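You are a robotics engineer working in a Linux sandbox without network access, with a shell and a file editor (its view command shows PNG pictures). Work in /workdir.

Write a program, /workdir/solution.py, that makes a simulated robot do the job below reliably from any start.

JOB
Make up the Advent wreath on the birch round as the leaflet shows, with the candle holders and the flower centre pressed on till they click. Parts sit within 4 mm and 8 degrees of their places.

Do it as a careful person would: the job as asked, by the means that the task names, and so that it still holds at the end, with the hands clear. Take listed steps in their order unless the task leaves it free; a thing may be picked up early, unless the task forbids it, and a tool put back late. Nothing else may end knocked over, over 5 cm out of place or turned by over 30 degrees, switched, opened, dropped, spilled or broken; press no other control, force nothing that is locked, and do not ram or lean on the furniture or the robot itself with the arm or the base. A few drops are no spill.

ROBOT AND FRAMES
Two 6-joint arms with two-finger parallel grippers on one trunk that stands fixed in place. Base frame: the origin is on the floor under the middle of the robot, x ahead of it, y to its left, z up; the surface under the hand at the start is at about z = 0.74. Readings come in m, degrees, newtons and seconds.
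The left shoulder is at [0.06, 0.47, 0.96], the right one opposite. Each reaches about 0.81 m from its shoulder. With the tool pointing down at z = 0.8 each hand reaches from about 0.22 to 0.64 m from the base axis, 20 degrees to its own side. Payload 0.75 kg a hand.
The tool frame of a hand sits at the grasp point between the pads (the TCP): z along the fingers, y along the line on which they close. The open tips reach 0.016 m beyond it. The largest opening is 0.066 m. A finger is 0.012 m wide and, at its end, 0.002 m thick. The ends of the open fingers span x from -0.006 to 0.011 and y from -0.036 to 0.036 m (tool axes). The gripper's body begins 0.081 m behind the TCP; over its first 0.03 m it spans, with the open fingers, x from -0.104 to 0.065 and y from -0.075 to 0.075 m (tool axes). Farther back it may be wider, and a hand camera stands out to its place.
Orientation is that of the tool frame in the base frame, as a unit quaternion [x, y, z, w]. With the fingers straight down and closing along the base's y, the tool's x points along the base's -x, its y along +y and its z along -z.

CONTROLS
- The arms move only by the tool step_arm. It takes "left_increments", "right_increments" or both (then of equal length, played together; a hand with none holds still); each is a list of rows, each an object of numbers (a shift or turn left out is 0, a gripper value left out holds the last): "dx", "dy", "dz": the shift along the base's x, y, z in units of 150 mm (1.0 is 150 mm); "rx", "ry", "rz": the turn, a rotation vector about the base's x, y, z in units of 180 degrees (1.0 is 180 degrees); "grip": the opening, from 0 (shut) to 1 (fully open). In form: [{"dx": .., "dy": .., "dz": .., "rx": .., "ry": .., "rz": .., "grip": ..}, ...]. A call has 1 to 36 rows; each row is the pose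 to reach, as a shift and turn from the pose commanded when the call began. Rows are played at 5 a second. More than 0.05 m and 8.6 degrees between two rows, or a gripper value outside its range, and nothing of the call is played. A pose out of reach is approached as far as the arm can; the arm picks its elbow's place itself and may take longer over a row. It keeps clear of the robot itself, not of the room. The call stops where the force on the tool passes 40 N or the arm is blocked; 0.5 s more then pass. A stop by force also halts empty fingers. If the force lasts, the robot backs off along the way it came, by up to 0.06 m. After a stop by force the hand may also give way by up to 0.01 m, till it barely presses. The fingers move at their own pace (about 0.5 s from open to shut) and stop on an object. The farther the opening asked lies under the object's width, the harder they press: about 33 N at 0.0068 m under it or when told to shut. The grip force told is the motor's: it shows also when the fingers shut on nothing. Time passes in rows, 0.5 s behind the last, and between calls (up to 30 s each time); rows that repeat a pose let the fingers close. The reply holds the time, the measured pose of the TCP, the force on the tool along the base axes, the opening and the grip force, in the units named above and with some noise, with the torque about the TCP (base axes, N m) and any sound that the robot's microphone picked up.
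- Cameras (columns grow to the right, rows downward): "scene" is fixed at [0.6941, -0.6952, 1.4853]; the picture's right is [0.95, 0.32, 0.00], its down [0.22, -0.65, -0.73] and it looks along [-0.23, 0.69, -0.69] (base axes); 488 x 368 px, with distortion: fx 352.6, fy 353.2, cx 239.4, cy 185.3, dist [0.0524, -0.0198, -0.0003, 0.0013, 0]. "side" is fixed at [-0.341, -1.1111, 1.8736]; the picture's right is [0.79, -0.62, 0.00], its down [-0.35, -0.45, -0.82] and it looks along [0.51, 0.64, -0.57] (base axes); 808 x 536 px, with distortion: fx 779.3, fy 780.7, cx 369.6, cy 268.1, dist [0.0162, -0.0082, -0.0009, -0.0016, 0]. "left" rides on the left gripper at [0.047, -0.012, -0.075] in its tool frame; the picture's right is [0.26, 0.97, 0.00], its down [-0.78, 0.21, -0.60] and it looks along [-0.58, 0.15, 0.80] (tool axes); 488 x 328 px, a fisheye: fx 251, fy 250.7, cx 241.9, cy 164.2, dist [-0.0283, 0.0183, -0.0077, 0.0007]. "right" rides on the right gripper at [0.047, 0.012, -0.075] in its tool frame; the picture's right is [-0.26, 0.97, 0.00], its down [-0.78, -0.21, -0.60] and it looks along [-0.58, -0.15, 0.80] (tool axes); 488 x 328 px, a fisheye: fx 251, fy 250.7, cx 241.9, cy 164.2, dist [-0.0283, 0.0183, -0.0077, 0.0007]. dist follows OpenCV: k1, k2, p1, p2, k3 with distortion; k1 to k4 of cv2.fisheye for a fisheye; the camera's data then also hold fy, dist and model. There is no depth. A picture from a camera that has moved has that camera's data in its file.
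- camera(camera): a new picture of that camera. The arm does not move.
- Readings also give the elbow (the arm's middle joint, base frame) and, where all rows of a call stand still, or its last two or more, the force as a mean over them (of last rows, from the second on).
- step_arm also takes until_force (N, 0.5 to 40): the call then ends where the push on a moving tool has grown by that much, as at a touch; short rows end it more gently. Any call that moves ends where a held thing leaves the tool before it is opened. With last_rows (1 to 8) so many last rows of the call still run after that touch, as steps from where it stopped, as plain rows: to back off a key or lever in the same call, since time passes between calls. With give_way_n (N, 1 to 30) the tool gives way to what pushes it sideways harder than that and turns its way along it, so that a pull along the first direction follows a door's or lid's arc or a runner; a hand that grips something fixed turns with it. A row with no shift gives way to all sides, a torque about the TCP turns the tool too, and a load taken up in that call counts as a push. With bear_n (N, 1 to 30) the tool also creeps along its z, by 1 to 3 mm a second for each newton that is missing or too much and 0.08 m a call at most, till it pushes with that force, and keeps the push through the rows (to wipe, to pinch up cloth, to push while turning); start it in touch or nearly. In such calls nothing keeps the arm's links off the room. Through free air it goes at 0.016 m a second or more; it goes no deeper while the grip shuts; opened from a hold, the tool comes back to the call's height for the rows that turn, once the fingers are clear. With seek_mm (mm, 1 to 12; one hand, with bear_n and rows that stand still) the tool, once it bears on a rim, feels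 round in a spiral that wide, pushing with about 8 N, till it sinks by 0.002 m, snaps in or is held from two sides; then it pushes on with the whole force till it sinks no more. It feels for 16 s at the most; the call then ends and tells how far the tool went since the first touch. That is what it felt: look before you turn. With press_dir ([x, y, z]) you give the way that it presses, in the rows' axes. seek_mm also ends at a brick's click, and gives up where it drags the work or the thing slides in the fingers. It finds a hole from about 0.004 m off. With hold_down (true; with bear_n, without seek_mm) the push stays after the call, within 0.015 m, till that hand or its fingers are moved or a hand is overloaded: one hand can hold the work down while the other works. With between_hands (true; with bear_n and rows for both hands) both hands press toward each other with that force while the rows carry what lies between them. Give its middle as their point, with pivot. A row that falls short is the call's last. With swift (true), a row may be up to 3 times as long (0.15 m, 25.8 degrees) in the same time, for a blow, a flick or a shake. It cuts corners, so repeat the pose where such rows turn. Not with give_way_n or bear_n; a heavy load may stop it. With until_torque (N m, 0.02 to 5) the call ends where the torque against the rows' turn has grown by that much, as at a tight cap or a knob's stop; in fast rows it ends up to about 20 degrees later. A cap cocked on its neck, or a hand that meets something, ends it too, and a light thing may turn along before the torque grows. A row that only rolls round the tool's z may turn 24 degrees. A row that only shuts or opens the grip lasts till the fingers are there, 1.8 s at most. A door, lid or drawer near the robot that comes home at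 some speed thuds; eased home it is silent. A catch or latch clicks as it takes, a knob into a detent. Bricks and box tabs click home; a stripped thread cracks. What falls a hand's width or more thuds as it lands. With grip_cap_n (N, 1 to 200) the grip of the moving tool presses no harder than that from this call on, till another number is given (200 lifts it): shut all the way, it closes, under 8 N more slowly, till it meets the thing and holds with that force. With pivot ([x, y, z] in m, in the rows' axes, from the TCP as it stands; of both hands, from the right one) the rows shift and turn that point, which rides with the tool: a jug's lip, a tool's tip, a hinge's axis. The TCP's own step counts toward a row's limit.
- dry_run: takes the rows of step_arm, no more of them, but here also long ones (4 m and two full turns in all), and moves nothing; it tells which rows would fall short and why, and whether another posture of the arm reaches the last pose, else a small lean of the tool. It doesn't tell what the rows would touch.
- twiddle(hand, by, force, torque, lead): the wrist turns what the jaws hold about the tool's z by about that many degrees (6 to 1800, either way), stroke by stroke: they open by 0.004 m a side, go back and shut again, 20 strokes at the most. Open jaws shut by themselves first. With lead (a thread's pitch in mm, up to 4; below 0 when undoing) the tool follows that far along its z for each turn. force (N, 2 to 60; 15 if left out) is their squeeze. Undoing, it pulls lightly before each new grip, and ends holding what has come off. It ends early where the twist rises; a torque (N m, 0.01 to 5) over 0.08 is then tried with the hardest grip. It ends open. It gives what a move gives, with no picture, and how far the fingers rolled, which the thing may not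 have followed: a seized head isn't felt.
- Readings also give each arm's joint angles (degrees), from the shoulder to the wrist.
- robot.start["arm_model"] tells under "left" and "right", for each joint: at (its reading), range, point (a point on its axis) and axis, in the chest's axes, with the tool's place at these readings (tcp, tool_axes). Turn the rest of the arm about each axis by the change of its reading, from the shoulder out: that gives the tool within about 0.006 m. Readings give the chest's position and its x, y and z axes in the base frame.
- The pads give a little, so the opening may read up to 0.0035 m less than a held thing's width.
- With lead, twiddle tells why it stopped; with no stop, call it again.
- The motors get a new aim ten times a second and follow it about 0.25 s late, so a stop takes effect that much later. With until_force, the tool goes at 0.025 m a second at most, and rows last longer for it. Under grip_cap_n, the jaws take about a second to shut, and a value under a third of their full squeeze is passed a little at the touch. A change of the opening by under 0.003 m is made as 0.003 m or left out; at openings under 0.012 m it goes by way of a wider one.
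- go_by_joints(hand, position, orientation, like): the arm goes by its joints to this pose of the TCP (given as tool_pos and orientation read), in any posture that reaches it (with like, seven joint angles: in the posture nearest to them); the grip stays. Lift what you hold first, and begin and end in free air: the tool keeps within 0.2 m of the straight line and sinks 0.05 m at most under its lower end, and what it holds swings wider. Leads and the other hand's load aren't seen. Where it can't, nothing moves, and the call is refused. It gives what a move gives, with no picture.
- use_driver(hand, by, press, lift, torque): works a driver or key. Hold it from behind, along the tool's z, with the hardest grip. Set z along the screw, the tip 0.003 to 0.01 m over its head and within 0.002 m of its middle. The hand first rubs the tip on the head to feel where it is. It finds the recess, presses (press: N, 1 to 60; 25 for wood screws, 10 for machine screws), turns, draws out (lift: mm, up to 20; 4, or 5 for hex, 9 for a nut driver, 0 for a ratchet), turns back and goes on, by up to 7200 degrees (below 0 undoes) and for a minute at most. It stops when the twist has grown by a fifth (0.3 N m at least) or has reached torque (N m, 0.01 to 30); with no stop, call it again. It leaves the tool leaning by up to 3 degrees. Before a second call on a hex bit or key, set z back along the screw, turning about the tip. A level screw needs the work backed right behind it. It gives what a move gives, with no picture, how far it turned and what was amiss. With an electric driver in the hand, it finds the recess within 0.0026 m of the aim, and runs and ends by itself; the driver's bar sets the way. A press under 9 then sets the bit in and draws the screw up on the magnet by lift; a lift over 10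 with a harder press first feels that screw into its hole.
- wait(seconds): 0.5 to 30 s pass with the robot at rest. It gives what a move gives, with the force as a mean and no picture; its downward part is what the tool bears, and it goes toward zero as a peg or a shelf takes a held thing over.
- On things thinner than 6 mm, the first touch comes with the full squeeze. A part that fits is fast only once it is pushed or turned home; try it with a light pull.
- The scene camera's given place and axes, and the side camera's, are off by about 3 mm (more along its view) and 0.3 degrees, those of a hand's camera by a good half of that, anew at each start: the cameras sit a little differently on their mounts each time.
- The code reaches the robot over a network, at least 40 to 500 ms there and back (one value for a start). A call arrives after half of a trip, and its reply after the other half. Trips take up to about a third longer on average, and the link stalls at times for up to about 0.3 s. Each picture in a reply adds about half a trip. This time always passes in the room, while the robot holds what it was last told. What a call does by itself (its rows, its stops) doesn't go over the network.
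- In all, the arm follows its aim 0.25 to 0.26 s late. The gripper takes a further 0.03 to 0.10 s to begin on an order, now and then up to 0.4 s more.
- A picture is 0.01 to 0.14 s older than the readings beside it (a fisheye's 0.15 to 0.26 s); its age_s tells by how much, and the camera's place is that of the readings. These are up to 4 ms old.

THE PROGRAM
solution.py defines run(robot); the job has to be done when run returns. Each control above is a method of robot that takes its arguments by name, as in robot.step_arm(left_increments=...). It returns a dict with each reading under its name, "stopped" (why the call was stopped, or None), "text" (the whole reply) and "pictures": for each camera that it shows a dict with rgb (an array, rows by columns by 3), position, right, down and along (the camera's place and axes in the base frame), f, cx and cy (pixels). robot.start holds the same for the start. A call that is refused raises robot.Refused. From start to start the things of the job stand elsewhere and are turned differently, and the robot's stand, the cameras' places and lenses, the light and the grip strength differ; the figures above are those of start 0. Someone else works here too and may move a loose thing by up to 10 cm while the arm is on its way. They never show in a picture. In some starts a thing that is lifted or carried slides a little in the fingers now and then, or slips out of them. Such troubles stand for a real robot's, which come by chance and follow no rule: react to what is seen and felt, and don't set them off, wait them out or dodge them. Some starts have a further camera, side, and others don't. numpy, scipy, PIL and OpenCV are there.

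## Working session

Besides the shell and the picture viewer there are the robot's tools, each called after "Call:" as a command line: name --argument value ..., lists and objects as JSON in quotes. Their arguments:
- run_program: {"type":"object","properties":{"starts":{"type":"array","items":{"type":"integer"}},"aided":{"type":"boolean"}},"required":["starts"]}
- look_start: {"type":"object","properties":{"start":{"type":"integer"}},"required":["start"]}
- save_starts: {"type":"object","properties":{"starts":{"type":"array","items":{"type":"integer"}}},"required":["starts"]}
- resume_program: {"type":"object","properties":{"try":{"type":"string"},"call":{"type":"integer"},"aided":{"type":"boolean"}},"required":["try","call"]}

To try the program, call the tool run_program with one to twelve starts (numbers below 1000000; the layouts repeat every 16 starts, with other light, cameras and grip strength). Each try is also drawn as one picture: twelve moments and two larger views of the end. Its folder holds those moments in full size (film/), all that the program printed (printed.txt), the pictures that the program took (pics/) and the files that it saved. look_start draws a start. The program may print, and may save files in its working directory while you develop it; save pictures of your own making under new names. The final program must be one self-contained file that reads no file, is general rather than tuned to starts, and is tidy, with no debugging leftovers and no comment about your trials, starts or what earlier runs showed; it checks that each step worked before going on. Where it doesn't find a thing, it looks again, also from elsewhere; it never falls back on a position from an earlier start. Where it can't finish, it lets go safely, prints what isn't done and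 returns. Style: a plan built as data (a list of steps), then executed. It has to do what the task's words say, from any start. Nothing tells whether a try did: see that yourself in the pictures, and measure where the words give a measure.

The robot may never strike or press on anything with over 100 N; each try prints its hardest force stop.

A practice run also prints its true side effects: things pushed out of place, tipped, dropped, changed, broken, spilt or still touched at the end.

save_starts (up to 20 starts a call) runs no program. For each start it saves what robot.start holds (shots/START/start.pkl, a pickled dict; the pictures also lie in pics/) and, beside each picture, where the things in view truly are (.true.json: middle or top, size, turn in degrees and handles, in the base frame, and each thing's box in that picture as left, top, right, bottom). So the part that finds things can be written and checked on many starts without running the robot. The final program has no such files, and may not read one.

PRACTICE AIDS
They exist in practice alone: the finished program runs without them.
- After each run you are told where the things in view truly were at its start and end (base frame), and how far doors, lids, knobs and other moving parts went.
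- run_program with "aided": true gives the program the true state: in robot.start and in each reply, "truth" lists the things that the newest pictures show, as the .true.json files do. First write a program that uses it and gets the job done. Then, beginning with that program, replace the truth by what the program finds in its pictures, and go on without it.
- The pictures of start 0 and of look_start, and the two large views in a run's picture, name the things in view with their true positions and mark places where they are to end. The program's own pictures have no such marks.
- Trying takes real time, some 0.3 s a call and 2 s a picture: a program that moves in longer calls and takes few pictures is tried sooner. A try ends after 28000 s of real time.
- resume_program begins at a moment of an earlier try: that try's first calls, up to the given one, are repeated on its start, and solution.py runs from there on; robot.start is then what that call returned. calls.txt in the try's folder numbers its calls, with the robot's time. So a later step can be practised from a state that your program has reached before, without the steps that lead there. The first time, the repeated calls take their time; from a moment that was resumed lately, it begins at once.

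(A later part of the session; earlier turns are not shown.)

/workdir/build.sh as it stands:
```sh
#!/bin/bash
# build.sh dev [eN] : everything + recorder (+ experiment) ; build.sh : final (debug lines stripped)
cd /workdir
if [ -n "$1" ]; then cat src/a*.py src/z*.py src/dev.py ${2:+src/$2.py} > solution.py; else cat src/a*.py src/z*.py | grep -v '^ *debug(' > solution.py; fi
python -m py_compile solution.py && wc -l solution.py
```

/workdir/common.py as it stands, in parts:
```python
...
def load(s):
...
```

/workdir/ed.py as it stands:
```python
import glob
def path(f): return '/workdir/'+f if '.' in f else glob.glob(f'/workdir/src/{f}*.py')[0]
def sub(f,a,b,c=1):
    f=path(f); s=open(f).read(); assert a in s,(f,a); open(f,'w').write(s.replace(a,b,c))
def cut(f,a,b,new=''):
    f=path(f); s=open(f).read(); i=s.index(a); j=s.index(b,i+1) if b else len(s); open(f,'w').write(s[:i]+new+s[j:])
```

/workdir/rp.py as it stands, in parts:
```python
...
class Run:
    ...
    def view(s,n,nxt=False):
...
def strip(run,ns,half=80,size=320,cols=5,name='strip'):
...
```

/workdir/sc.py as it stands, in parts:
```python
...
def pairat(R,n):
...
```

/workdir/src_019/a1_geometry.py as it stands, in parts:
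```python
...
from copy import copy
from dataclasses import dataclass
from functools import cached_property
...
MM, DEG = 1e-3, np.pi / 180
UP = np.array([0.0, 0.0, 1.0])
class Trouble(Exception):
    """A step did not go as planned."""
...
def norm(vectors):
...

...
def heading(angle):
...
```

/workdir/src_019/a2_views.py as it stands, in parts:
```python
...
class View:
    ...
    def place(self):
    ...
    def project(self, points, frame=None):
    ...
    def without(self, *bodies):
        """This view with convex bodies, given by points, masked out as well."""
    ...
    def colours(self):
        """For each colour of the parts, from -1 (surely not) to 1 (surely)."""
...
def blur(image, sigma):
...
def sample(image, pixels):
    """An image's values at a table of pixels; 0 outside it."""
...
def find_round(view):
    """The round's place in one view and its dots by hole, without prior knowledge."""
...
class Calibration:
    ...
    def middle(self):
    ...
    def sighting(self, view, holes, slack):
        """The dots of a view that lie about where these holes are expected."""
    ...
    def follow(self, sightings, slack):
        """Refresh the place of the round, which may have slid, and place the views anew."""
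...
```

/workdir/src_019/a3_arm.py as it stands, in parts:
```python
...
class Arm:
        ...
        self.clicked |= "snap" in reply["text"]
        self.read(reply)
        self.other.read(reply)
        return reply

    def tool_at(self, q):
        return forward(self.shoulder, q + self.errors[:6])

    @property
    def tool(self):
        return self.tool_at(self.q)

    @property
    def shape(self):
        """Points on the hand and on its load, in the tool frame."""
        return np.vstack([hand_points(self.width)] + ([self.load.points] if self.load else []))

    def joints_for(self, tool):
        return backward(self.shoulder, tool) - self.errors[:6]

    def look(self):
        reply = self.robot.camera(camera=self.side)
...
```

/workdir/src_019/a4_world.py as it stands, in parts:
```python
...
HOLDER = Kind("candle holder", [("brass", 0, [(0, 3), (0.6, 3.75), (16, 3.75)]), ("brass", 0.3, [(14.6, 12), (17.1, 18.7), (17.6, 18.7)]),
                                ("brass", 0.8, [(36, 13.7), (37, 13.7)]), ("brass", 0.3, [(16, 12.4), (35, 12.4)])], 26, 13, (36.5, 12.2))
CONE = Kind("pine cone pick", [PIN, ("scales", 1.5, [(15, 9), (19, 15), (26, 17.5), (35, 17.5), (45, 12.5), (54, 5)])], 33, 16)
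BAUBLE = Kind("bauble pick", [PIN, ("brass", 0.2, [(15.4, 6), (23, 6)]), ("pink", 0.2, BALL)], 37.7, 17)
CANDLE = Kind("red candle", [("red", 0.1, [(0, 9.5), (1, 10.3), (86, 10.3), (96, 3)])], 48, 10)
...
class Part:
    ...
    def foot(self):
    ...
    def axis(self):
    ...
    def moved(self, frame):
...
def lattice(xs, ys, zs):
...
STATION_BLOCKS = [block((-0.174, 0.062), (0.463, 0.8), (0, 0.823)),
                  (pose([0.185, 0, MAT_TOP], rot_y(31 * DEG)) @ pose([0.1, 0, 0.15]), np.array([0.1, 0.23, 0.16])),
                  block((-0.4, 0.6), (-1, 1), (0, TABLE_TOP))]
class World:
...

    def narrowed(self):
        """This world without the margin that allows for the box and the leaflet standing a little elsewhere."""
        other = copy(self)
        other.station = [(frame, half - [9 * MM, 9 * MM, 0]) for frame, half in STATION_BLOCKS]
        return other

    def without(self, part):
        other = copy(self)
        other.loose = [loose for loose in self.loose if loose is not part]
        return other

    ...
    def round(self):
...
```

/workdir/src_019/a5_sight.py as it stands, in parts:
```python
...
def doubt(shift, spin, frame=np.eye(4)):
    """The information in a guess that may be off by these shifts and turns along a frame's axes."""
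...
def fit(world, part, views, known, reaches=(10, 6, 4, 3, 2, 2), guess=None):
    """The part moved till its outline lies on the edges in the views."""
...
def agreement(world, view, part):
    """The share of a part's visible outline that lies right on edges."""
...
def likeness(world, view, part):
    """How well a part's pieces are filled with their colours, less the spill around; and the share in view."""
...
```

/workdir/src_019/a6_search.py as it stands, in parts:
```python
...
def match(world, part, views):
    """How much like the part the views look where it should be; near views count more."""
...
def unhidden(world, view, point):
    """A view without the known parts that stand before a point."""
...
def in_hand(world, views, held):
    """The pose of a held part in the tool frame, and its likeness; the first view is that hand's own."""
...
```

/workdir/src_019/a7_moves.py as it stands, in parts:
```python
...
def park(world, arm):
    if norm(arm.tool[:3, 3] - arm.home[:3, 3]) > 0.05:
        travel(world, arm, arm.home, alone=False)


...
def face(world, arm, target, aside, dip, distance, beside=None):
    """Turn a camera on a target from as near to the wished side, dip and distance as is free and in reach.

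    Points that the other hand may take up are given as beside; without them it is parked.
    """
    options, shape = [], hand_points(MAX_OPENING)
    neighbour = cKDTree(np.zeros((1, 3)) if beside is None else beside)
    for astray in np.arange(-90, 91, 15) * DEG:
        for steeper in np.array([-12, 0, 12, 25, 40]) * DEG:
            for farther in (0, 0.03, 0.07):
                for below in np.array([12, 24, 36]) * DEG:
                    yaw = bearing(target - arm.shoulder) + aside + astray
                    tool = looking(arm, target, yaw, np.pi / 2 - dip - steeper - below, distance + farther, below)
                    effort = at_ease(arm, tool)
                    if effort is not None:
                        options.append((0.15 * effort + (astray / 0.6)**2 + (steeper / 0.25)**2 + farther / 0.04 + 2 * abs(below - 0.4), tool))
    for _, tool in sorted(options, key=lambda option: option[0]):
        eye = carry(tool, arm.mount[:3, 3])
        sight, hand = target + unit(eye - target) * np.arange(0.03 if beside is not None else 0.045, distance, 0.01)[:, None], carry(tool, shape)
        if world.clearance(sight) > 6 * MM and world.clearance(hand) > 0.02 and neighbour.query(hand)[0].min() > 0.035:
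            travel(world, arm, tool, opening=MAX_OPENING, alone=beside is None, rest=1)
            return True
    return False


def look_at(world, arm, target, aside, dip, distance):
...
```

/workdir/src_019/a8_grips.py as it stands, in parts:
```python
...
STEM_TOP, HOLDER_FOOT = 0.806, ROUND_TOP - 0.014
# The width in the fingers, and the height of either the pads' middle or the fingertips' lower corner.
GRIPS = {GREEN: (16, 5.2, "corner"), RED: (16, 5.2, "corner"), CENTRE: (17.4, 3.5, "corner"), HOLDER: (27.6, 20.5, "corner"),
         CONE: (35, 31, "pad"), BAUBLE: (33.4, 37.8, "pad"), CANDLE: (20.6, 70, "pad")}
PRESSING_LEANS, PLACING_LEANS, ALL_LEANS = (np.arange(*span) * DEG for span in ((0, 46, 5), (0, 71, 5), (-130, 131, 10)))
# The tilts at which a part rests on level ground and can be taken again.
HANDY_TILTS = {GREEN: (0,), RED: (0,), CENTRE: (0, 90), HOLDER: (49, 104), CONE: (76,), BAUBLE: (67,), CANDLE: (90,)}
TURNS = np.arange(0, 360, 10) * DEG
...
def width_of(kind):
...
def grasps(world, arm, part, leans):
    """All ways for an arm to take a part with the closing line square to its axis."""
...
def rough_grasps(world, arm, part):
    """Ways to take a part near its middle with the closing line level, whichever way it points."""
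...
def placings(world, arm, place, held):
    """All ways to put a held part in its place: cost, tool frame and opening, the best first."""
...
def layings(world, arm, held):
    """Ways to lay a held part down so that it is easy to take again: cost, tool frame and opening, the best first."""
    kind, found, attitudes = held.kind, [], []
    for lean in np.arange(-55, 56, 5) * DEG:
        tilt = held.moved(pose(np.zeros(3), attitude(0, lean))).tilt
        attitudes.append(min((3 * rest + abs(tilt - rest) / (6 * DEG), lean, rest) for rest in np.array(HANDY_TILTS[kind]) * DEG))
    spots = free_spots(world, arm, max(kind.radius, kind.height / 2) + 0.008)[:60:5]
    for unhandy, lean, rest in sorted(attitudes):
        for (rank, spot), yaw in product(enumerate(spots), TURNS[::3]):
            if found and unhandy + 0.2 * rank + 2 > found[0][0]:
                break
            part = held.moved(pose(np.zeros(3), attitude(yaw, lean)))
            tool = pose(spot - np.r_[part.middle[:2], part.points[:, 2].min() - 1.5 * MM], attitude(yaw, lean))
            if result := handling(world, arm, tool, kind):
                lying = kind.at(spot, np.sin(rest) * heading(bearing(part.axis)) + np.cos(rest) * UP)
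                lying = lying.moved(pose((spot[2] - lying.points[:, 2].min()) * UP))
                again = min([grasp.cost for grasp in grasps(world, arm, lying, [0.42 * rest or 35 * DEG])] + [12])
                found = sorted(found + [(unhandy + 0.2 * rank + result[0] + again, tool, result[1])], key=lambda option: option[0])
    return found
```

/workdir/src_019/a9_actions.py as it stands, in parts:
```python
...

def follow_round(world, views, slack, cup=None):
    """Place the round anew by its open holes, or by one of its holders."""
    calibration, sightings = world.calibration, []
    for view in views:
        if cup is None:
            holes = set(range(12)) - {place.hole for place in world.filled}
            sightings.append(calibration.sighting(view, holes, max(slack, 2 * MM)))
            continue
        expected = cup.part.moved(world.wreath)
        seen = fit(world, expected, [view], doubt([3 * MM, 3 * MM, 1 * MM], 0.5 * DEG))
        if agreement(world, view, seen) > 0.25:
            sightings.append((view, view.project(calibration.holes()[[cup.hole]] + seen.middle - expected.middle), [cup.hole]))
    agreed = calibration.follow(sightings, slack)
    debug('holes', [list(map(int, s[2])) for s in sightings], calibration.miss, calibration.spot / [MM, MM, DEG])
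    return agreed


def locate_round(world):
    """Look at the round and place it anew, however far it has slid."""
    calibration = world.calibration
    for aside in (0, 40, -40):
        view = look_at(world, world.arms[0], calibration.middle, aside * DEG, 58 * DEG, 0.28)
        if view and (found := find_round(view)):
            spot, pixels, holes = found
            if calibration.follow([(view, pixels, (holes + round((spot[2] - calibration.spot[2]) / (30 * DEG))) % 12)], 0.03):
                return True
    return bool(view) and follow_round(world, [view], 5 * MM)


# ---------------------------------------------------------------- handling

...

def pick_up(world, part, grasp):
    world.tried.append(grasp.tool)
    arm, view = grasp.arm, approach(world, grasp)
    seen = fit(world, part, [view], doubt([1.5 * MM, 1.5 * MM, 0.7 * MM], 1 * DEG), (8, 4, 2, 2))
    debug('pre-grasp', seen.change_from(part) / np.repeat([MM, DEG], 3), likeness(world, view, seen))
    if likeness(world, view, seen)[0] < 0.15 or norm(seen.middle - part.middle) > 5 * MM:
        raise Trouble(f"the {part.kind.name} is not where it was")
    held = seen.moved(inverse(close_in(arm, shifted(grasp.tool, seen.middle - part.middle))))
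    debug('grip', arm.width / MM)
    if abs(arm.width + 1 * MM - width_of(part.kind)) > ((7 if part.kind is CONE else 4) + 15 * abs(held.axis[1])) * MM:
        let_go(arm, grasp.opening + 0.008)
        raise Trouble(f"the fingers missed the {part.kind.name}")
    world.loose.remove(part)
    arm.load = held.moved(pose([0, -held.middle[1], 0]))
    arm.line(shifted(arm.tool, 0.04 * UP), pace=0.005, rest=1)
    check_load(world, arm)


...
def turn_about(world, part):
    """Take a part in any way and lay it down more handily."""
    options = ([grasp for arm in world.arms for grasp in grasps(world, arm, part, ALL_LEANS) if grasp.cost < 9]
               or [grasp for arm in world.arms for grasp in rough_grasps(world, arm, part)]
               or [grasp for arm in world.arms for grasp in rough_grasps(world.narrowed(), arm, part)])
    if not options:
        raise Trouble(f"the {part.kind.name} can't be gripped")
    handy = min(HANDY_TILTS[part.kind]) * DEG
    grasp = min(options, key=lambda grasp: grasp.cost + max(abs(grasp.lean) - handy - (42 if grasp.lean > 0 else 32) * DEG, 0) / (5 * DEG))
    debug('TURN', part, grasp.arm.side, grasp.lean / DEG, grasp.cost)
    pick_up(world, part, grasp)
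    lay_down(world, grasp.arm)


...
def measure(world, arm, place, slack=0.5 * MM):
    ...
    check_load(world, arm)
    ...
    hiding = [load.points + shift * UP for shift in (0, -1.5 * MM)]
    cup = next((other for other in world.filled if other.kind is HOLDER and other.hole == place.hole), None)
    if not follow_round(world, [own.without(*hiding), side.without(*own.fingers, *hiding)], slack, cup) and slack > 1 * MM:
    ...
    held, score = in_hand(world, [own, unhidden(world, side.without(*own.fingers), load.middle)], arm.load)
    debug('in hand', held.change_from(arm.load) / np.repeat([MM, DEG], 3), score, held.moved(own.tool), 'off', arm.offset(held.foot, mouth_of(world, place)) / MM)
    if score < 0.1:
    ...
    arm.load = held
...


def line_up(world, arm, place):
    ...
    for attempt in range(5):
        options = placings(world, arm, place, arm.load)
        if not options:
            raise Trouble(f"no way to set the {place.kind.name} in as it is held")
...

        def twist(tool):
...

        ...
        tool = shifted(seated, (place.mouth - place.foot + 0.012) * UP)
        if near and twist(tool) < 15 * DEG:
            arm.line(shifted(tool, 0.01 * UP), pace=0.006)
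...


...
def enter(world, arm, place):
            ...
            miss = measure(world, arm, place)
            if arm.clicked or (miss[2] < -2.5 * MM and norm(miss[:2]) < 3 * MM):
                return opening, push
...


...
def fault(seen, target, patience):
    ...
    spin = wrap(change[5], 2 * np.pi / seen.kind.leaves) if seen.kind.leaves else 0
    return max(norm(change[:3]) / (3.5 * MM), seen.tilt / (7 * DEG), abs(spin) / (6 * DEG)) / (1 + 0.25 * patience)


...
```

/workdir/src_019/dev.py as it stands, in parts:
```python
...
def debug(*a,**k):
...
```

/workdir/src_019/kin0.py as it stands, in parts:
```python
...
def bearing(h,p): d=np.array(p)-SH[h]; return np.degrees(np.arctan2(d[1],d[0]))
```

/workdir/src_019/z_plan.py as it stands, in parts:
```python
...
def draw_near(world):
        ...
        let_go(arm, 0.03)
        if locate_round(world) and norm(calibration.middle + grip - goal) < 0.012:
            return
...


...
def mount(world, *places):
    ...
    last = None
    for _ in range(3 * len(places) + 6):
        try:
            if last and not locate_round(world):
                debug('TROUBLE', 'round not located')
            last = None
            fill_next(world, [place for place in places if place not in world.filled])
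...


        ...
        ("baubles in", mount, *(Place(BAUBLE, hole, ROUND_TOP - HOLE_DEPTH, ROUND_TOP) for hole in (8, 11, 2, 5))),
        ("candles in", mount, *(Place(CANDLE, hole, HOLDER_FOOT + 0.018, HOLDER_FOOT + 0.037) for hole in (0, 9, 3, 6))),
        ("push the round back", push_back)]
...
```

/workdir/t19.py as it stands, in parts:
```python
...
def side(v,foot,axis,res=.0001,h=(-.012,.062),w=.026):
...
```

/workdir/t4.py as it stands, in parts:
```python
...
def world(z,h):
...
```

```bash
cd /workdir; cat > p1.py <<'E'
from ed import *
sub('a1','from dataclasses import dataclass','from dataclasses import dataclass, replace')
# side views from farther away
sub('a7','for farther in (0, 0.03, 0.07):','for farther in (0, 0.03, 0.07, 0.11, 0.15):')
sub('a7','''    if norm(arm.tool[:3, 3] - arm.home[:3, 3]) > 0.05:
''','''    if not arm.parked:
''')
sub('a3','''    @property
    def shape(self):''','''    @property
    def parked(self):
        return norm((self.tool - self.home)[:3, 3]) < 0.05

    @property
    def shape(self):''')
# box margins
cut('a4','    def narrowed(self):','    def without(self, part)','''    def narrowed(self, margin):
        """This world with less of a margin round the box and the leaflet."""
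        other = copy(self)
        other.station = [(frame, half - [margin, margin, 0]) for frame, half in STATION_BLOCKS]
        return other

''')
sub('a8','HOLDER: (27.6, 20.5, "corner")','HOLDER: (27.6, 21.7, "corner")')
sub('a8','CONE: (76,)','CONE: (98,)')
sub('a8','grasps(world, arm, lying, [0.42 * rest or 35 * DEG])','grasps(world, arm, lying, [max(rest - 42 * DEG, 0.42 * rest) or 35 * DEG])')
cut('a9','def follow_round(','# ---------------------------------------------------------------- handling','''def holder_sighting(world, view, holder, slack):
    """Where a view has the hole of a holder that is in it; no hole if the holder isn't made out."""
    expected = holder.part.moved(world.wreath)
    seen = fit(world, expected, [view], doubt([slack, slack, 1 * MM], 0.5 * DEG))
    holes = [holder.hole] if agreement(world, view, seen) > 0.25 else []
    return view, view.project(world.calibration.holes()[holes] + seen.middle - expected.middle), holes


def follow_round(world, views, slack, holes=()):
    """Place the round anew by its open holes and, for each of these holes that isn't seen, by the holder nearest to it."""
    calibration = world.calibration
    sightings = [calibration.sighting(view, set(range(12)) - {place.hole for place in world.filled}, max(slack, 2 * MM)) for view in views]
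    unseen = set(holes).difference(*(found for *_, found in sightings))
    holders = [place for place in world.filled if place.kind is HOLDER and any((hole + 1 - place.hole) % 12 < 3 for hole in unseen)]
    sightings += [holder_sighting(world, view, holder, max(slack, 3 * MM)) for view in views for holder in holders]
    agreed = calibration.follow(sightings, slack)
    debug('holes', [list(map(int, s[2])) for s in sightings], calibration.miss, calibration.spot / [MM, MM, DEG])
    return agreed


def trace_wreath(world, view):
    """The place of the round at which a view best shows the colours of the parts on it."""
    spots = world.calibration.spot + lattice(range(-60, 61, 3), range(-60, 61, 3), np.arange(-12, 13, 2) * DEG / MM)
    scores = -norm(spots - world.calibration.spot)
    for part in (place.part for place in world.filled):
        middles = spots * [1, 1, 0] + norm(part.middle[:2]) * heading(bearing(part.middle) + spots[:, 2]) + part.middle[2] * UP
        scores += sample(blur(np.maximum(view.colours[part.kind.colour], 0) * view.clear, 5), view.project(middles)[None])[0]
    return spots[np.argmax(scores)]


def locate_round(world):
    """Look at the round and place it anew, however far it has slid; tells the view."""
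    calibration = world.calibration
    for arm, aside in product(world.arms, (0, 40, -40)):
        if view := look_at(world, arm, calibration.middle, aside * DEG, 58 * DEG, 0.28):
            if found := find_round(view):
                spot, pixels, holes = found
                if calibration.follow([(view, pixels, (holes + round((spot[2] - calibration.spot[2]) / (30 * DEG))) % 12)], 0.03):
                    return view
            elif sum(place.hole is not None for place in world.filled) > 2:
                calibration.spot[:] = trace_wreath(world, view)
                if follow_round(world, [view], 5 * MM, range(12)):
                    return view
    raise Trouble("the round is not to be made out")


''')
cut('a9','def pick_up(','    world.tried.append(grasp.tool)','''def pick_up(world, part, grasp, leeway=0.0):
    """Take a loose part and lift it; it may be wider in the fingers than planned by a leeway."""
''')
sub('a9','''    if abs(arm.width + 1 * MM - width_of(part.kind)) > ((7 if part.kind is CONE else 4) + 15 * abs(held.axis[1])) * MM:
''','''    allowed = ((7 if part.kind is CONE else 4) + 15 * abs(held.axis[1])) * MM
    if not -allowed < arm.width + 1 * MM - width_of(part.kind) < allowed + leeway:
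''')
cut('a9','    options = ([grasp for arm in world.arms for grasp in grasps(world, arm, part, ALL_LEANS)','    if not options:','''    options = [grasp for arm in world.arms for grasp in grasps(world, arm, part, ALL_LEANS) if grasp.cost < 9]
    for margin in np.array([0, 9, 13, 18]) * MM:
        options = options or [grasp for arm in world.arms for grasp in rough_grasps(world.narrowed(margin), arm, part)]
''')
sub('a9','''    pick_up(world, part, grasp)
    lay_down''','''    pick_up(world, part, grasp, leeway=8 * MM)
    lay_down''')
cut('a9','    cup = next((other','    debug(\'in hand\'','''    if not follow_round(world, [own.without(*hiding), side.without(*own.fingers, *hiding)], slack, {place.hole} - {None}) and slack > 1 * MM:
        raise Trouble("the round is not where it was")
    views = [own.place(), unhidden(world, side.place().without(*own.fingers), load.middle)]
    if load.foot[2] < place.mouth + 2 * MM:
        cups = [other.part.moved(world.wreath).points for other in world.filled if other.kind is HOLDER and other.hole == place.hole]
        views = [view.without(*cups) if cups else view for view in views]
    held, score = in_hand(world, views, arm.load)
''')
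sub('a9','''        options = placings(world, arm, place, arm.load)
        if not options:''','''        options = placings(world, arm, place, arm.load) or placings(world, arm, replace(place, foot=place.foot + 5 * MM), arm.load)
        if not options:''')
sub('a9','        if near and twist(tool) < 15 * DEG:','        if near and twist(tool) < 15 * DEG and not arm.other.parked:')
sub('a9','(miss[2] < -2.5 * MM and norm(miss[:2]) < 3 * MM)','(miss[2] < -2.5 * MM and norm(miss[:2]) < 8 * MM)')
sub('a9','''    return max(norm(change[:3]) / (3.5 * MM), seen.tilt / (7 * DEG), abs(spin) / (6 * DEG)) / (1 + 0.25 * patience)''',
'''    return max(norm(change[:2]) / (5 * MM), abs(change[2]) / (3.5 * MM), seen.tilt / (7 * DEG), abs(spin) / (5.3 * DEG)) / (1 + 0.1 * patience)''')
sub('z_','HOLDER_FOOT + 0.018','HOLDER_FOOT + 0.020')
sub('z_','''        if locate_round(world) and norm(calibration.middle + grip - goal) < 0.012:''','''        locate_round(world)
        if norm(calibration.middle + grip - goal) < 0.012:''')
sub('z_','''    for _ in range(3 * len(places) + 6):
        try:
            if last and not locate_round(world):
                debug('TROUBLE', 'round not located')
''','''    for _ in range(6 * len(places) + 6):
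        try:
            if last:
                locate_round(world)
''')
E
PYTHONPATH=. python p1.py && ./build.sh dev e12
cat > t83.py <<'E'
"""candle after-sink measures again, with the cup masked"""
from sc import *
import re
for s in sys.argv[1].split(','):
    R=Run('019_start'+s); out=[]
    L=[re.match(r'(\d+)\|(\d+) (.*)',l) for l in open(R.d+'/debug.txt')]; L=[(int(m[1]),m[3].strip()) for m in L if m]; L=[x for x in L if not x[1].startswith(('nudge','got','#','holes'))]
    for i,(n,t) in enumerate(L):
        if t.startswith('in hand') and 'red candle' in t and L[i-1][1].startswith('sink'):
            p,(own,side)=pairat(R,n); W=own.W; held=own.arm.load; load=held.moved(own.tool)
            cup=min([q for q in W.parts if q.kind is HOLDER],key=lambda q:norm((q.foot-p.foot)[:2])); mouth=np.r_[cup.foot[:2],HOLDER_FOOT+.037]
            views=[v.without(cup.points) for v in (own,unhidden(W,side.without(*own.fingers),load.middle))]
            h,sc=in_hand(W,views,held); q=h.moved(own.tool)
            out.append('%d%s pred%s old%s new%s t%.0f s%.1f'%(n,'B' if L[i+1][1]=='blocked' else '',(load.foot-mouth)/MM,(p.foot-mouth)/MM,(q.foot-mouth)/MM,q.tilt/DEG,sc))
    print(s,*out,sep='\n  ')
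E
python t83.py 32,39 > o1.txt & python t83.py 44,34,37 > o2.txt; wait; cat o1.txt o2.txt | sed 's/  */ /g'
```

```text
2068 solution.py
32
 1136B pred[-0.5 -1.4 -4.2] old[ 0.3 -1.4 -0.9] new[-0.3 -0.4 -3.9] t2 s0.9
 1152 pred[-0.7 -1. -5.9] old[-0.9 -0.6 -1. ] new[-0.5 -0.1 -5.5] t2 s0.9
 1155B pred[-0.9 -0.4 -4. ] old[-0.6 -0.8 -0.6] new[-0.8 0.1 -8.4] t2 s0.9
 1171B pred[ 2.6 -0.7 -1.2] old[ 1.8 -0.3 -1.4] new[ 2.5 -0. -1.1] t1 s0.9
 1185 pred[ 1.9 -2.5 -1. ] old[-0.8 0.1 -2.3] new[ 0.1 1.1 -0.7] t2 s0.9
 1190B pred[ 0.5 -0.6 -2.6] old[-0.5 1. -1.9] new[ 0.2 1.9 -0.9] t3 s0.9
 1207B pred[-1.6 -1.2 -6.6] old[-1.8 -0.3 -0.1] new[-1.6 -0.1 -6.3] t1 s0.9
 1252B pred[-1.5 -1.6 -5.7] old[-1.1 -0.5 -0.5] new[-1. -0.7 -5.1] t1 s0.9
 1310 pred[ 0.6 -1.1 -5. ] old[ 1.1 0.7 -2.8] new[ 0.8 -0.8 -4.7] t2 s0.9
 1367 pred[ 0.1 -1.6 -4. ] old[ 0.2 -2. -2.9] new[ 0.1 1.2 -5.9] t1 s0.9
 1405 pred[-0.1 -0.1 -7.2] old[-0.3 -0.1 -1.2] new[-0. 0.4 -7.4] t2 s0.9
 1408B pred[-0.2 -0.1 -5.6] old[-0.4 0.6 -1. ] new[ 0.2 0.7 -11.6] t3 s0.9
 1423 pred[ 0.1 0.8 -5. ] old[-0. -1.3 -2.8] new[ 0.1 0.9 -5. ] t3 s0.9
 1467B pred[-2.5 -0.8 -5.7] old[-2.5 -2.2 -5.7] new[-2.2 -2.2 -5.5] t2 s0.8
 1479B pred[-2.1 -1.7 -8.3] old[-2.6 -2.3 -8.8] new[-2.1 -2. -8.6] t0 s0.8
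 1496B pred[ 3.1 0.2 -0. ] old[ 2.7 -0.5 -0.8] new[ 3.1 -0.4 -0.6] t2 s0.8
 1510 pred[-0.4 0. -3.7] old[-1.3 -1.5 -4.9] new[-0.8 -1.3 -4.8] t2 s0.8
39
 952B pred[-1.8 -0.5 -7.9] old[-1.2 -1. -0.8] new[-1.6 -0.1 -7.9] t0 s0.9
 972B pred[-1.3 -0.8 -5.9] old[-0.7 -1.5 -0.8] new[-1. -0.3 -5.6] t2 s0.9
 992B pred[ 3.4 -1.3 -0.7] old[ 3.6 -1.9 -0.8] new[ 2.3 -0.5 -0.9] t1 s0.9
 1004B pred[-1.4 -0.4 -4.9] old[-1.2 -0.8 -0.6] new[-1.1 0.1 -4.9] t2 s0.9
 1013 pred[-1.5 -1.3 -4.6] old[ 0.1 -2.1 -3.4] new[-0.9 -0.5 -3.8] t1 s0.9
 1081B pred[-0.1 -1.2 -7.4] old[-0.3 1.7 -1.4] new[ 0.2 2.2 -7. ] t5 s0.9
 1099 pred[-0.3 2.7 -5.8] old[ 0.3 2.9 -5.7] new[ 0.1 2. -5.7] t2 s0.9
 1137 pred[-1.2 2.2 -5.9] old[-1.2 2.4 -5.9] new[-1. 2. -5.9] t2 s0.9
 1189B pred[ 1.2 -2.3 -0.5] old[ 0.9 -1.6 0.5] new[-1.9 -0. -1.7] t2 s0.5
 1253 pred[ 0.1 -0.4 -3.6] old[ 0.4 -0.7 -1. ] new[-0.1 0.2 -3.6] t1 s0.9
 1257B pred[-0.2 -0.9 -6.8] old[-0.3 -0.7 -1.2] new[-0.6 0.4 -9.3] t1 s0.9
 1269 pred[-0.1 -0.8 -5.6] old[-0.1 -0.8 -1.4] new[-0.4 0.4 -5.5] t1 s0.9
 1272B pred[-0.3 -0.8 -5. ] old[-0.7 -0.8 -1.3] new[-0.4 0.3 -9.1] t1 s0.9
 1283 pred[-0.7 -1. -5.1] old[-0.3 -0.8 -1.1] new[-0.7 0.2 -5.4] t2 s0.9
 1287B pred[ 0.1 -0.8 -5.9] old[-0.2 -0.8 -1.1] new[ -0.3 0.3 -10.1] t2 s0.9
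 1309 pred[ 0.6 -0.5 -4.9] old[ 0.5 -0.4 -1.5] new[-0.1 -0.2 -4.6] t1 s0.9
 1312B pred[ 0.7 -0.4 -4.8] old[ 0.6 -0.4 -0.9] new[-0. -0.1 -7.8] t1 s0.9
 1326 pred[ 1. -1.3 -4.6] old[ 0.6 0.7 -2.2] new[ 0.7 -0.6 -4.3] t1 s0.9
 1329 pred[ 0.5 0.5 -6.2] old[ 0. 2. -2.8] new[ 0.4 -0.8 -8.1] t1 s0.9
 1369B pred[-0.6 0.6 -5.5] old[ 0.6 1.9 -0.8] new[ 0.9 0.8 -5.7] t1 s0.8
 1388B pred[-0.1 0.8 -6.2] old[ 0.6 2. -0.9] new[ 0.7 0.8 -6. ] t2 s0.8
 1398B pred[-0.6 0.4 -5. ] old[ 0.6 2.2 -0.6] new[ 1.2 0.7 -4.8] t2 s0.8
 1408B pred[-0.1 1.2 -4.2] old[ 0. 2. -0.4] new[ 0.7 0.6 -4.1] t3 s0.8
 1420B pred[-1.9 -0.9 -6.2] old[ 0.2 2.2 -1. ] new[ 0.9 0.5 -5.5] t2 s0.8
44
 870B pred[-2.7 -1. -5.9] old[-1.6 -2.1 -0.1] new[-1.4 -1.4 -5.3] t1 s0.9
 899 pred[-1.7 0.3 -7.6] old[-0.7 -1.3 -8.2] new[-0.5 -0.8 -7.8] t0 s0.9
 939B pred[-0.2 2. -5.7] old[ 0.1 1.5 -1.3] new[ 0.4 0.8 -5.2] t1 s0.8
 949 pred[ 0.5 1.9 -4. ] old[ 1.2 1.9 -3.7] new[ 0.9 0.9 -3.6] t1 s0.8
 997B pred[ 0.9 0.1 -4.2] old[ 0.9 -1.6 -1.6] new[-0.7 1.1 -5.3] t1 s0.8
 1012B pred[-0.5 0.8 -7.2] old[-0.2 1.3 -0.9] new[-0.1 1. -7.1] t0 s0.8
 1029B pred[-0.4 0.8 -4.5] old[-0.4 1.3 -0.2] new[-0.3 1.1 -4.4] t1 s0.8
 1046B pred[-1. 1.8 -5.5] old[-0.9 1.7 -0.3] new[-1.1 1.3 -5.3] t1 s0.8
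 1071B pred[-1.3 0. -6.3] old[-1. 0.3 -0.1] new[-0.9 0.1 -6.1] t1 s0.8
 1090 pred[-1.2 0.3 -6.5] old[-1.2 0.6 -6.3] new[-0.9 0.1 -6.2] t0 s0.9
 1233 pred[-0.8 -0.9 -4.1] old[-0. -1. -1.6] new[-0.9 0.6 -4.7] t0 s0.9
 1236B pred[-0.1 -1.4 -5.8] old[-0.1 -0.9 -1.2] new[-0.7 0.2 -8.5] t1 s0.9
 1254 pred[ 0.2 -0.5 -4.8] old[ 0.6 -0.7 -1.6] new[-0.1 0.4 -5.4] t1 s0.9
 1257B pred[-0.1 -0.8 -4.4] old[ 0.2 -0.5 -1.6] new[-0.5 0.9 -7.6] t1 s0.9
 1269B pred[-1. -0.7 -6. ] old[-0.6 -1.1 -1.4] new[-1. 0.7 -6.2] t2 s0.9
 1283B pred[-0. -1.6 -6.4] old[ 0.3 -1.4 -1.3] new[-0.3 -1. -6.1] t1 s0.9
 1331 pred[-0.1 -1.4 -8.2] old[-0.7 -0.8 -8. ] new[-0.6 -0.8 -7.9] t0 s0.9
 1376 pred[-0.4 -0.2 -5.3] old[-0.3 -0.2 -5. ] new[-0.6 -0.2 -5.5] t1 s0.8
34
 849B pred[-3.2 0.3 -7.2] old[-1.3 -1.5 -0.8] new[-0.9 -0.4 -6.2] t1 s0.9
 903B pred[-0.6 -0.1 -4.6] old[-1.3 -0.8 -0. ] new[-0.8 -0. -4.9] t2 s0.9
 914B pred[-0.9 -1.8 -4.6] old[-0.9 -1. -0.4] new[-0.4 -0.2 -6.7] t1 s0.9
 962 pred[-0.6 -1.6 -0.2] old[ 0.5 0.8 -2.9] new[ 0.7 1.1 -3.2] t4 s0.9
 1014B pred[ 1. 1.8 -4.1] old[ 2.3 2.1 -3.5] new[ 2.4 1.1 -3. ] t3 s0.8
 1027 pred[ 0.5 1.6 -4.5] old[ 1.5 1.6 -3.5] new[ 1.3 0.9 -3.3] t2 s0.8
 1068B pred[-0.6 1.3 -3.7] old[ 0.1 -0.7 -0.9] new[-0.3 1.4 -3.3] t1 s0.8
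 1085B pred[-0.4 1.1 -5.5] old[ 0.8 -1.3 -0.9] new[ 0.8 1.3 -4.3] t2 s0.9
 1112 pred[-1.4 2.1 -5.5] old[-0.4 2.7 -4.5] new[-0.1 2.2 -3.7] t2 s0.8
 1154B pred[ 0. -0.1 -5.2] old[ 1.2 -1.4 -2.1] new[ 1. 0.8 -5.2] t0 s0.8
 1174B pred[ 0.7 1.3 -5. ] old[-0.3 -2.5 -2.3] new[ 1.3 -0.2 -3.8] t1 s0.8
 1190 pred[-0.7 -1.3 -7.5] old[ 0.5 -2.4 -3.1] new[ 0.5 -0.1 -7.1] t2 s0.8
37
 1097 pred[ 0.1 -1.1 -5.4] old[-0.7 -0.8 -5.8] new[ 0.7 -1. -5.5] t1 s0.9
 1138 pred[-0.2 1.8 -3.7] old[ 0.2 2.3 -3.7] new[-0.1 1.6 -3.8] t2 s0.8
 1191 pred[-1. 0.4 -4.3] old[ 0. -1. -2.5] new[ 0.1 0.5 -3.9] t2 s0.8
 1325 pred[-0.4 -0.4 -5.4] old[-1.2 0.7 -6.8] new[-0.3 0.3 -5.7] t1 s0.9
 1399 pred[-0.7 -0.9 -6.9] old[-0.7 -1.3 -6.9] new[-0.4 -1.4 -6.7] t2 s0.9
```

```bash
cd /workdir; ls runs/019_start33 | head -20; cat > t84.py <<'E'
"""wreath location and review on the overview views"""
from rp import *
import time
_d=debug; debug=lambda *a,**k:None
rng=np.random.default_rng(1)
for s in sys.argv[1].split(','):
    R=Run('019_start'+s); rv=[n for k,n,_ in R.marks if k=='review']; out=[]
    ns=[n for n in R.cams if n>rv[1]]
    for n in ns:
        v=R.view(n); W=v.W; C=W.calibration; C.cover=np.diag(np.r_[np.tile(np.r_[[.03*DEG]*6,[.1*MM]*3,[.02*DEG]*3],2),[1e-4]*6]**2)
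        C.spot[:]+=rng.uniform(-1,1,3)*[.03,.03,5*DEG]; t0=time.process_time()
        C.spot[:]=trace_wreath(W,v); a=C.spot.copy(); ok=follow_round(W,[v],5*MM,range(12))
        out.append('%s%s>%s%s'%(v.arm.side[0],(a-C.mat)/[MM,MM,DEG],(C.spot-C.mat)/[MM,MM,DEG],'' if ok else 'FAIL'))
    print(s,*out,'t%.1f'%(time.process_time()-t0))
    V=[R.view(n) for n in R.cams if rv[0]<n<=rv[1]]; W=V[0].W; row=[]
    for p in W.parts:
        if p.kind in (CONE,BAUBLE,CANDLE) and p not in W.loose:
            others=[q for q in W.parts if norm(q.middle-p.middle)>1e-4]; X=copy(W); X.filled=[]; X.loose=others
            sc=[likeness(W,unhidden(X,v,p.middle),p) for v in V]
            row.append(p.kind.name.split()[-2][0]+''.join('%d'%max(0,min(9,int(a*10))) if b>.3 else '.' for a,b in sc))
    print('   ',*row)
E
python t84.py 32,33,34,35,36,37 > o1.txt & python t84.py 38,39,42,43,44,47 > o2.txt; wait; cat o1.txt o2.txt | sed 's/  */ /g; s/\[ /[/g; s/\. / /g;s/ \]/]/g'
```

```text
calls.txt
debug.txt
film
film.png
log.pkl
pics
printed.txt
solution.py
holes [[], [9], [0], [], [3]] 0.11 [550.2 76.8 1.3]
holes [[4], [9], [0], [6], [3]] 0.19 [550.4 76.9 1.2]
holes [[4], [], [0], [6], [3]] 0.22 [550.2 77.6 1.3]
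holes [[4], [9], [0], [6], [3]] 0.17 [550.2 77.5 1.4]
holes [[], [9], [0], [], [3]] 0.19 [549.8 76.9 1.4]
holes [[], [9], [0], [6], []] 0.06 [550.2 77.1 1.2]
32 l[-11.3 0 0.2]>[-9.5 -6.4 1.1] l[-15.1 -2.3 1]>[-9.3 -6.3 0.9] l[-13.3 -8.4 0.3]>[-9.5 -5.6 1] r[-16.3 -8.8 0.2]>[-9.4 -5.7 1.1] r[-13.2 -12.7 1.8]>[-9.9 -6.3 1.2] r[-11.8 -13 0.8]>[-9.5 -6.1 0.9] t0.3
 c776.77 c666765 c8..688 b88.889 b.76777 b98...7 b.89988 r624555 r55.644 r4465. r..5655
holes [[], [9], [0], [], [3]] 0.21 [552.7 73.2 1.3]
holes [[], [9], [0], [6], [3]] 0.17 [553 73.2 1.2]
holes [[], [], [0], [6], [3]] 0.23 [552.9 74 1.2]
holes [[], [9], [0], [6], [3]] 0.36 [552.8 73.5 1.2]
holes [[], [9], [0], [], [3]] 0.14 [552.6 73.2 1.3]
holes [[], [9], [0], [6], []] 0.07 [552.7 73.5 1.1]
33 l[-11.8 -2.3 1.6]>[-9.8 -7.8 1] l[-16.2 -3.9 1.9]>[-9.4 -7.8 0.8] l[-14.3 -7.5 -0.5]>[-9.6 -6.9 0.9] r[-16.4 -11.4 1.8]>[-9.6 -7.5 0.9] r[-14 -11 0.3]>[-9.8 -7.8 1] r[-13.4 -14.2 1.2]>[-9.7 -7.5 0.8] t0.2
 c577666 c7..687 c787.88 c.87774 b88.789 b.76677 b98...8 b.99998 r625456 r664554 r5375. r5.5556
holes [[], [9], [0], [], []] 0.05 [545.8 28.1 -3.6]
holes [[], [9], [0], [6], [3]] 0.17 [546.3 28.3 -3.7]
holes [[], [], [0], [6], [3]] 0.22 [545.7 28.7 -3.4]
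holes [[], [9], [0], [6], [3]] 0.21 [545.4 28.3 -3.4]
holes [[], [9], [0], [6], [3]] 0.25 [545 27.6 -3.1]
holes [[], [9], [0], [6], []] 0.08 [545.2 28 -3]
34 l[-9.6 4.7 -2.1]>[-7.6 0.7 -3] l[-11.3 5.5 -2.2]>[-7.2 0.9 -3.1] l[-12.4 0.6 -4.3]>[-7.7 1.3 -2.8] r[-14.4 -2.3 -3.2]>[-8.1 0.9 -2.8] r[-12.1 -4.8 -1.9]>[-8.4 0.2 -2.5] r[-12.8 -6.5 -2.7]>[-8.2 0.6 -2.4] t0.3
 c666665 c7...88 c.73874 c786.88 b55.789 b.55677 b77...8 b.7799 r635.55 r55.535 r5465. r..6556
holes [[], [9], [0], [], [3]] 0.30 [553.7 77.4 5]
holes [[], [9], [0], [6], [3]] 0.24 [554.4 77.6 4.9]
holes [[], [], [0], [6], [3]] 0.10 [554.2 77.6 4.9]
holes [[], [9], [0], [6], [3]] 0.26 [553.8 76.9 4.7]
holes [[], [9], [0], [], [3]] 0.12 [554.2 76.9 4.9]
holes [[], [9], [0], [6], []] 0.13 [553.7 77.6 4.9]
35 l[-12.5 -1.1 4.6]>[-10.9 -7.1 4.1] l[-14.3 -4.4 4.8]>[-10.2 -7 4.1] l[-13.6 -8.6 2.5]>[-10.5 -7 4] r[-16.8 -9.9 2.9]>[-10.8 -7.6 3.8] r[-14.1 -12.6 4.1]>[-10.4 -7.7 4.1] r[-14.2 -15 4.9]>[-10.9 -7 4.1] t0.3
 c667776 c7..675 c886.76 c.77585 b77.788 b.77667 b98...7 b.88985 r535455 r55.503 r5465. r..5555
holes [[], [9], [0], [], [3]] 0.21 [554.1 76.6 -2.1]
holes [[], [9], [0], [6], [3]] 0.13 [554.4 76.8 -2.3]
holes [[], [], [0], [6], [3]] 0.30 [554.6 77.2 -2.4]
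holes [[], [9], [0], [6], [3]] 0.25 [554.6 77.4 -2.3]
holes [[], [9], [0], [], [3]] 0.23 [553.7 77 -2.3]
holes [[], [9], [0], [6], []] 0.13 [554.2 77.6 -2.2]
36 l[-9.3 1.4 -3]>[-8.3 -5.8 -2.3] l[-13.5 -1.6 -1.8]>[-8 -5.7 -2.5] l[-13.4 -3.9 -4.3]>[-7.8 -5.2 -2.6] r[-15.3 -7.9 -2.8]>[-7.8 -5.1 -2.5] r[-13.1 -11.2 -2.7]>[-8.7 -5.4 -2.5] r[-11.1 -13.5 -1.8]>[-8.2 -4.9 -2.4] t0.3
 c667563 c8..644 c886.65 c.85370 b87.788 b98...6 b.76666 b.8888 r455455 r54.504 r5364. r..6455
holes [[], [9], [0], [], [3]] 0.23 [546.9 79 3.9]
holes [[], [9], [0], [6], [3]] 0.24 [547.4 79.1 3.8]
holes [[], [], [0], [6], [3]] 0.18 [546.7 79.4 3.7]
holes [[], [9], [0], [], [3]] 0.26 [547.7 79.6 3.8]
holes [[], [9], [0], [6], [3]] 0.21 [546.7 79.2 4.1]
holes [[], [9], [0], [6], []] 0.03 [546.9 79.1 3.7]
37 l[-9.5 -1.3 3.6]>[-8.2 -5.8 3.9] l[-11.7 -2.3 3.9]>[-7.8 -5.7 3.8] l[-14.6 -4 1.5]>[-8.5 -5.4 3.7] r[-10.5 -8.8 4]>[-7.4 -5.2 3.8] r[-14 -10.1 3.8]>[-8.5 -5.6 4.1] r[-12.5 -12.4 3.6]>[-8.3 -5.7 3.7] t0.3
 c776676 c8..677 c876.77 c.7468 b78.899 b.76767 b99...8 b.9998 r515555 r55.534 r5464. r..5555
holes [[], [9], [0], [], [3]] 0.21 [552.5 30.6 1.4]
holes [[], [9], [0], [6], [3]] 0.21 [552.3 30.4 1.2]
holes [[], [], [0], [6], [3]] 0.17 [551.8 30 1.2]
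holes [[], [9], [0], [6], [3]] 0.26 [552.2 30.4 1.2]
holes [[], [9], [0], [6], [3]] 0.39 [551.8 29.7 1.5]
holes [[], [9], [0], [6], []] 0.22 [552.2 30.4 1.3]
38 l[-8.3 6 0.2]>[-6.2 -0.5 1.3] l[-12.1 3.7 1]>[-6.3 -0.7 1.1] l[-13.3 -2.4 0.3]>[-6.9 -1 1.1] r[-13.3 -2.8 0.1]>[-6.5 -0.6 1.1] r[-10.2 -6.7 1.8]>[-6.9 -1.3 1.4] r[-8.8 -7 0.8]>[-6.5 -0.6 1.2] t0.2
 c777787 c6...97 c886.88 c.7888 b77.799 b.77777 b89...7 b.9999 r535.55 r55.524 r5465. r..4546
holes [[], [9], [0], [], [3]] 0.74 [551 77 -4.4]
holes [[], [9], [0], [6], [3]] 0.19 [549.6 70.1 -1.9]
holes [[], [], [0], [6], [3]] 0.20 [549.7 70.2 -1.8]
holes [[], [9], [0], [], [3]] 0.33 [549.6 69.9 -1.7]
holes [[], [9], [0], [6], [3]] 0.20 [548.2 69.4 -1.4]
holes [[], [9], [0], [6], []] 0.18 [549.3 70.2 -1.7]
39 l[-11.8 0.7 -2.9]>[-8.8 -0.3 -4.1] l[-16.2 -3.9 -2.6]>[-10.3 -7.3 -1.7] l[-14.3 -7.5 -5]>[-10.1 -7.2 -1.5] r[-13.4 -11.4 -0.7]>[-10.3 -7.5 -1.5] r[-17 -11 -0.1]>[-11.6 -8 -1.2] r[-13.4 -14.2 -1.2]>[-10.6 -7.2 -1.5] t0.2
 c667785 c7..888 c886.88 c.7588 b78.889 b.77777 b88...8 b.8999 r625455 r55.524 r5464. r..5555
holes [[], [9], [0], [], [3]] 0.14 [553.5 72.3 2.5]
holes [[4], [9], [0], [6], [3]] 0.14 [553.2 72.7 2.3]
holes [[4], [], [0], [6], [3]] 0.12 [553.2 72.4 2.3]
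holes [[], [9], [0], [], [3]] 0.31 [554.1 72.5 2.4]
holes [[4], [9], [0], [6], [3]] 0.25 [553.4 72.7 2.6]
holes [[], [9], [0], [6], []] 0.08 [553.1 72.4 2.4]
42 l[-9.6 1.7 2]>[-7.8 -6 2.9] l[-14.3 -0.5 2]>[-8.1 -5.6 2.7] l[-15.4 -5.4 1.8]>[-8.1 -5.9 2.7] r[-11.4 -8.3 3]>[-7.2 -5.8 2.9] r[-12.1 -10.8 2.3]>[-7.9 -5.7 3] r[-9.8 -12.5 3.5]>[-8.2 -6 2.8] t0.3
 c77777 c8..656 c786.68 b87.888 b.77666 b98...7 b.9888 r545555 r55.404 r4364. r..6556
holes [[], [9], [0], [], [3]] 0.18 [554 71.3 -1.3]
holes [[], [9], [0], [6], [3]] 0.24 [553.9 71.6 -1.5]
holes [[], [], [0], [6], [3]] 0.11 [553.8 71.6 -1.4]
holes [[], [9], [0], [], [3]] 0.48 [555.2 72 -1.2]
holes [[], [9], [0], [6], [3]] 0.18 [553 71.4 -1.2]
holes [[], [9], [0], [6], []] 0.13 [553.6 71.7 -1.5]
43 l[-9.5 1.9 -1.9]>[-8.4 -5.2 -1] l[-14.3 -1.4 -1.7]>[-8.6 -4.9 -1.1] l[-13.6 -5.6 -2]>[-8.6 -5 -1] r[-10.8 -6.9 0.4]>[-7.3 -4.6 -0.8] r[-14.1 -9.6 -0.4]>[-9.5 -5.1 -0.8] r[-11.2 -12 -1.6]>[-8.8 -4.9 -1.1] t0.3
 c756664 c5..678 c767.88 c.87882 b78.778 b.66677 b88...8 b.8998 r513345 r43.323 r6465. r..4445
holes [[], [9], [0], [], [3]] 0.18 [553 37.4 -0.7]
holes [[], [9], [0], [6], [3]] 0.15 [553.3 37.5 -0.8]
holes [[], [], [0], [6], [3]] 0.22 [553.3 37.2 -0.8]
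holes [[], [9], [0], [6], [3]] 0.19 [552.8 37.9 -0.8]
holes [[], [9], [0], [6], [3]] 0.45 [552.6 37.4 -0.6]
holes [[], [9], [0], [6], []] 0.15 [553.1 37.3 -0.9]
44 l[-9.3 7.4 -2.5]>[-7.8 1.9 -1.2] l[-10.5 4.4 -1.2]>[-7.5 2 -1.3] l[-13.4 2.1 -1.8]>[-7.4 1.7 -1.3] r[-15.3 -1.9 -2.3]>[-8 2.4 -1.3] r[-13.1 -2.2 -2.2]>[-8.2 1.9 -1.1] r[-11.1 -4.5 -1.3]>[-7.6 1.8 -1.4] t0.3
 c667766 c7...97 c886.77 c.8687 b77.799 b.77777 b99...8 b.8899 r646.66 r65.534 r5366. r..5666
holes [[], [9], [0], [], [3]] 0.25 [561.9 85.2 1]
holes [[], [9], [0], [6], [3]] 0.08 [562 85.6 0.9]
holes [[], [], [0], [6], [3]] 0.07 [561.6 85.5 1]
holes [[], [9], [0], [6], [3]] 0.17 [558.4 84.5 0.7]
holes [[], [9], [0], [], [3]] 0.34 [560 83.6 1.2]
holes [[], [9], [0], [6], []] 0.14 [560.6 85.3 1.2]
47 l[-9.5 -1.3 -0.6]>[-7.6 -6.6 -0.5] l[-11.7 -2.3 -0.4]>[-7.4 -6.2 -0.6] l[-11.6 -10 -0.8]>[-7.8 -6.3 -0.5] r[-16.5 -11.8 -0.3]>[-11 -7.3 -0.8] r[-14 -13.1 -0.5]>[-9.4 -8.2 -0.3] r[-12.5 -15.4 -0.6]>[-8.8 -6.5 -0.3] t0.3
 c577666 c8..488 c886.88 c.85772 b88.789 b.77677 b88...7 b.98786 r435556 r55.604 r5363. r..3654
```

```bash
cd /workdir; ls runs/019_start35/film; python -c "
from PIL import Image; im=Image.open('runs/019_start35/film.png'); print(im.size)"; cat runs/019_start35/printed.txt | tail -5
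```

```text
00_0s.png
01_57s.png
02_114s.png
03_190s.png
04_311s.png
05_498s.png
06_772s.png
07_1014s.png
08_1256s.png
09_1476s.png
10_1818s.png
11_2130s.png
(1280, 1000)
cpu 331 s, filled 19
```

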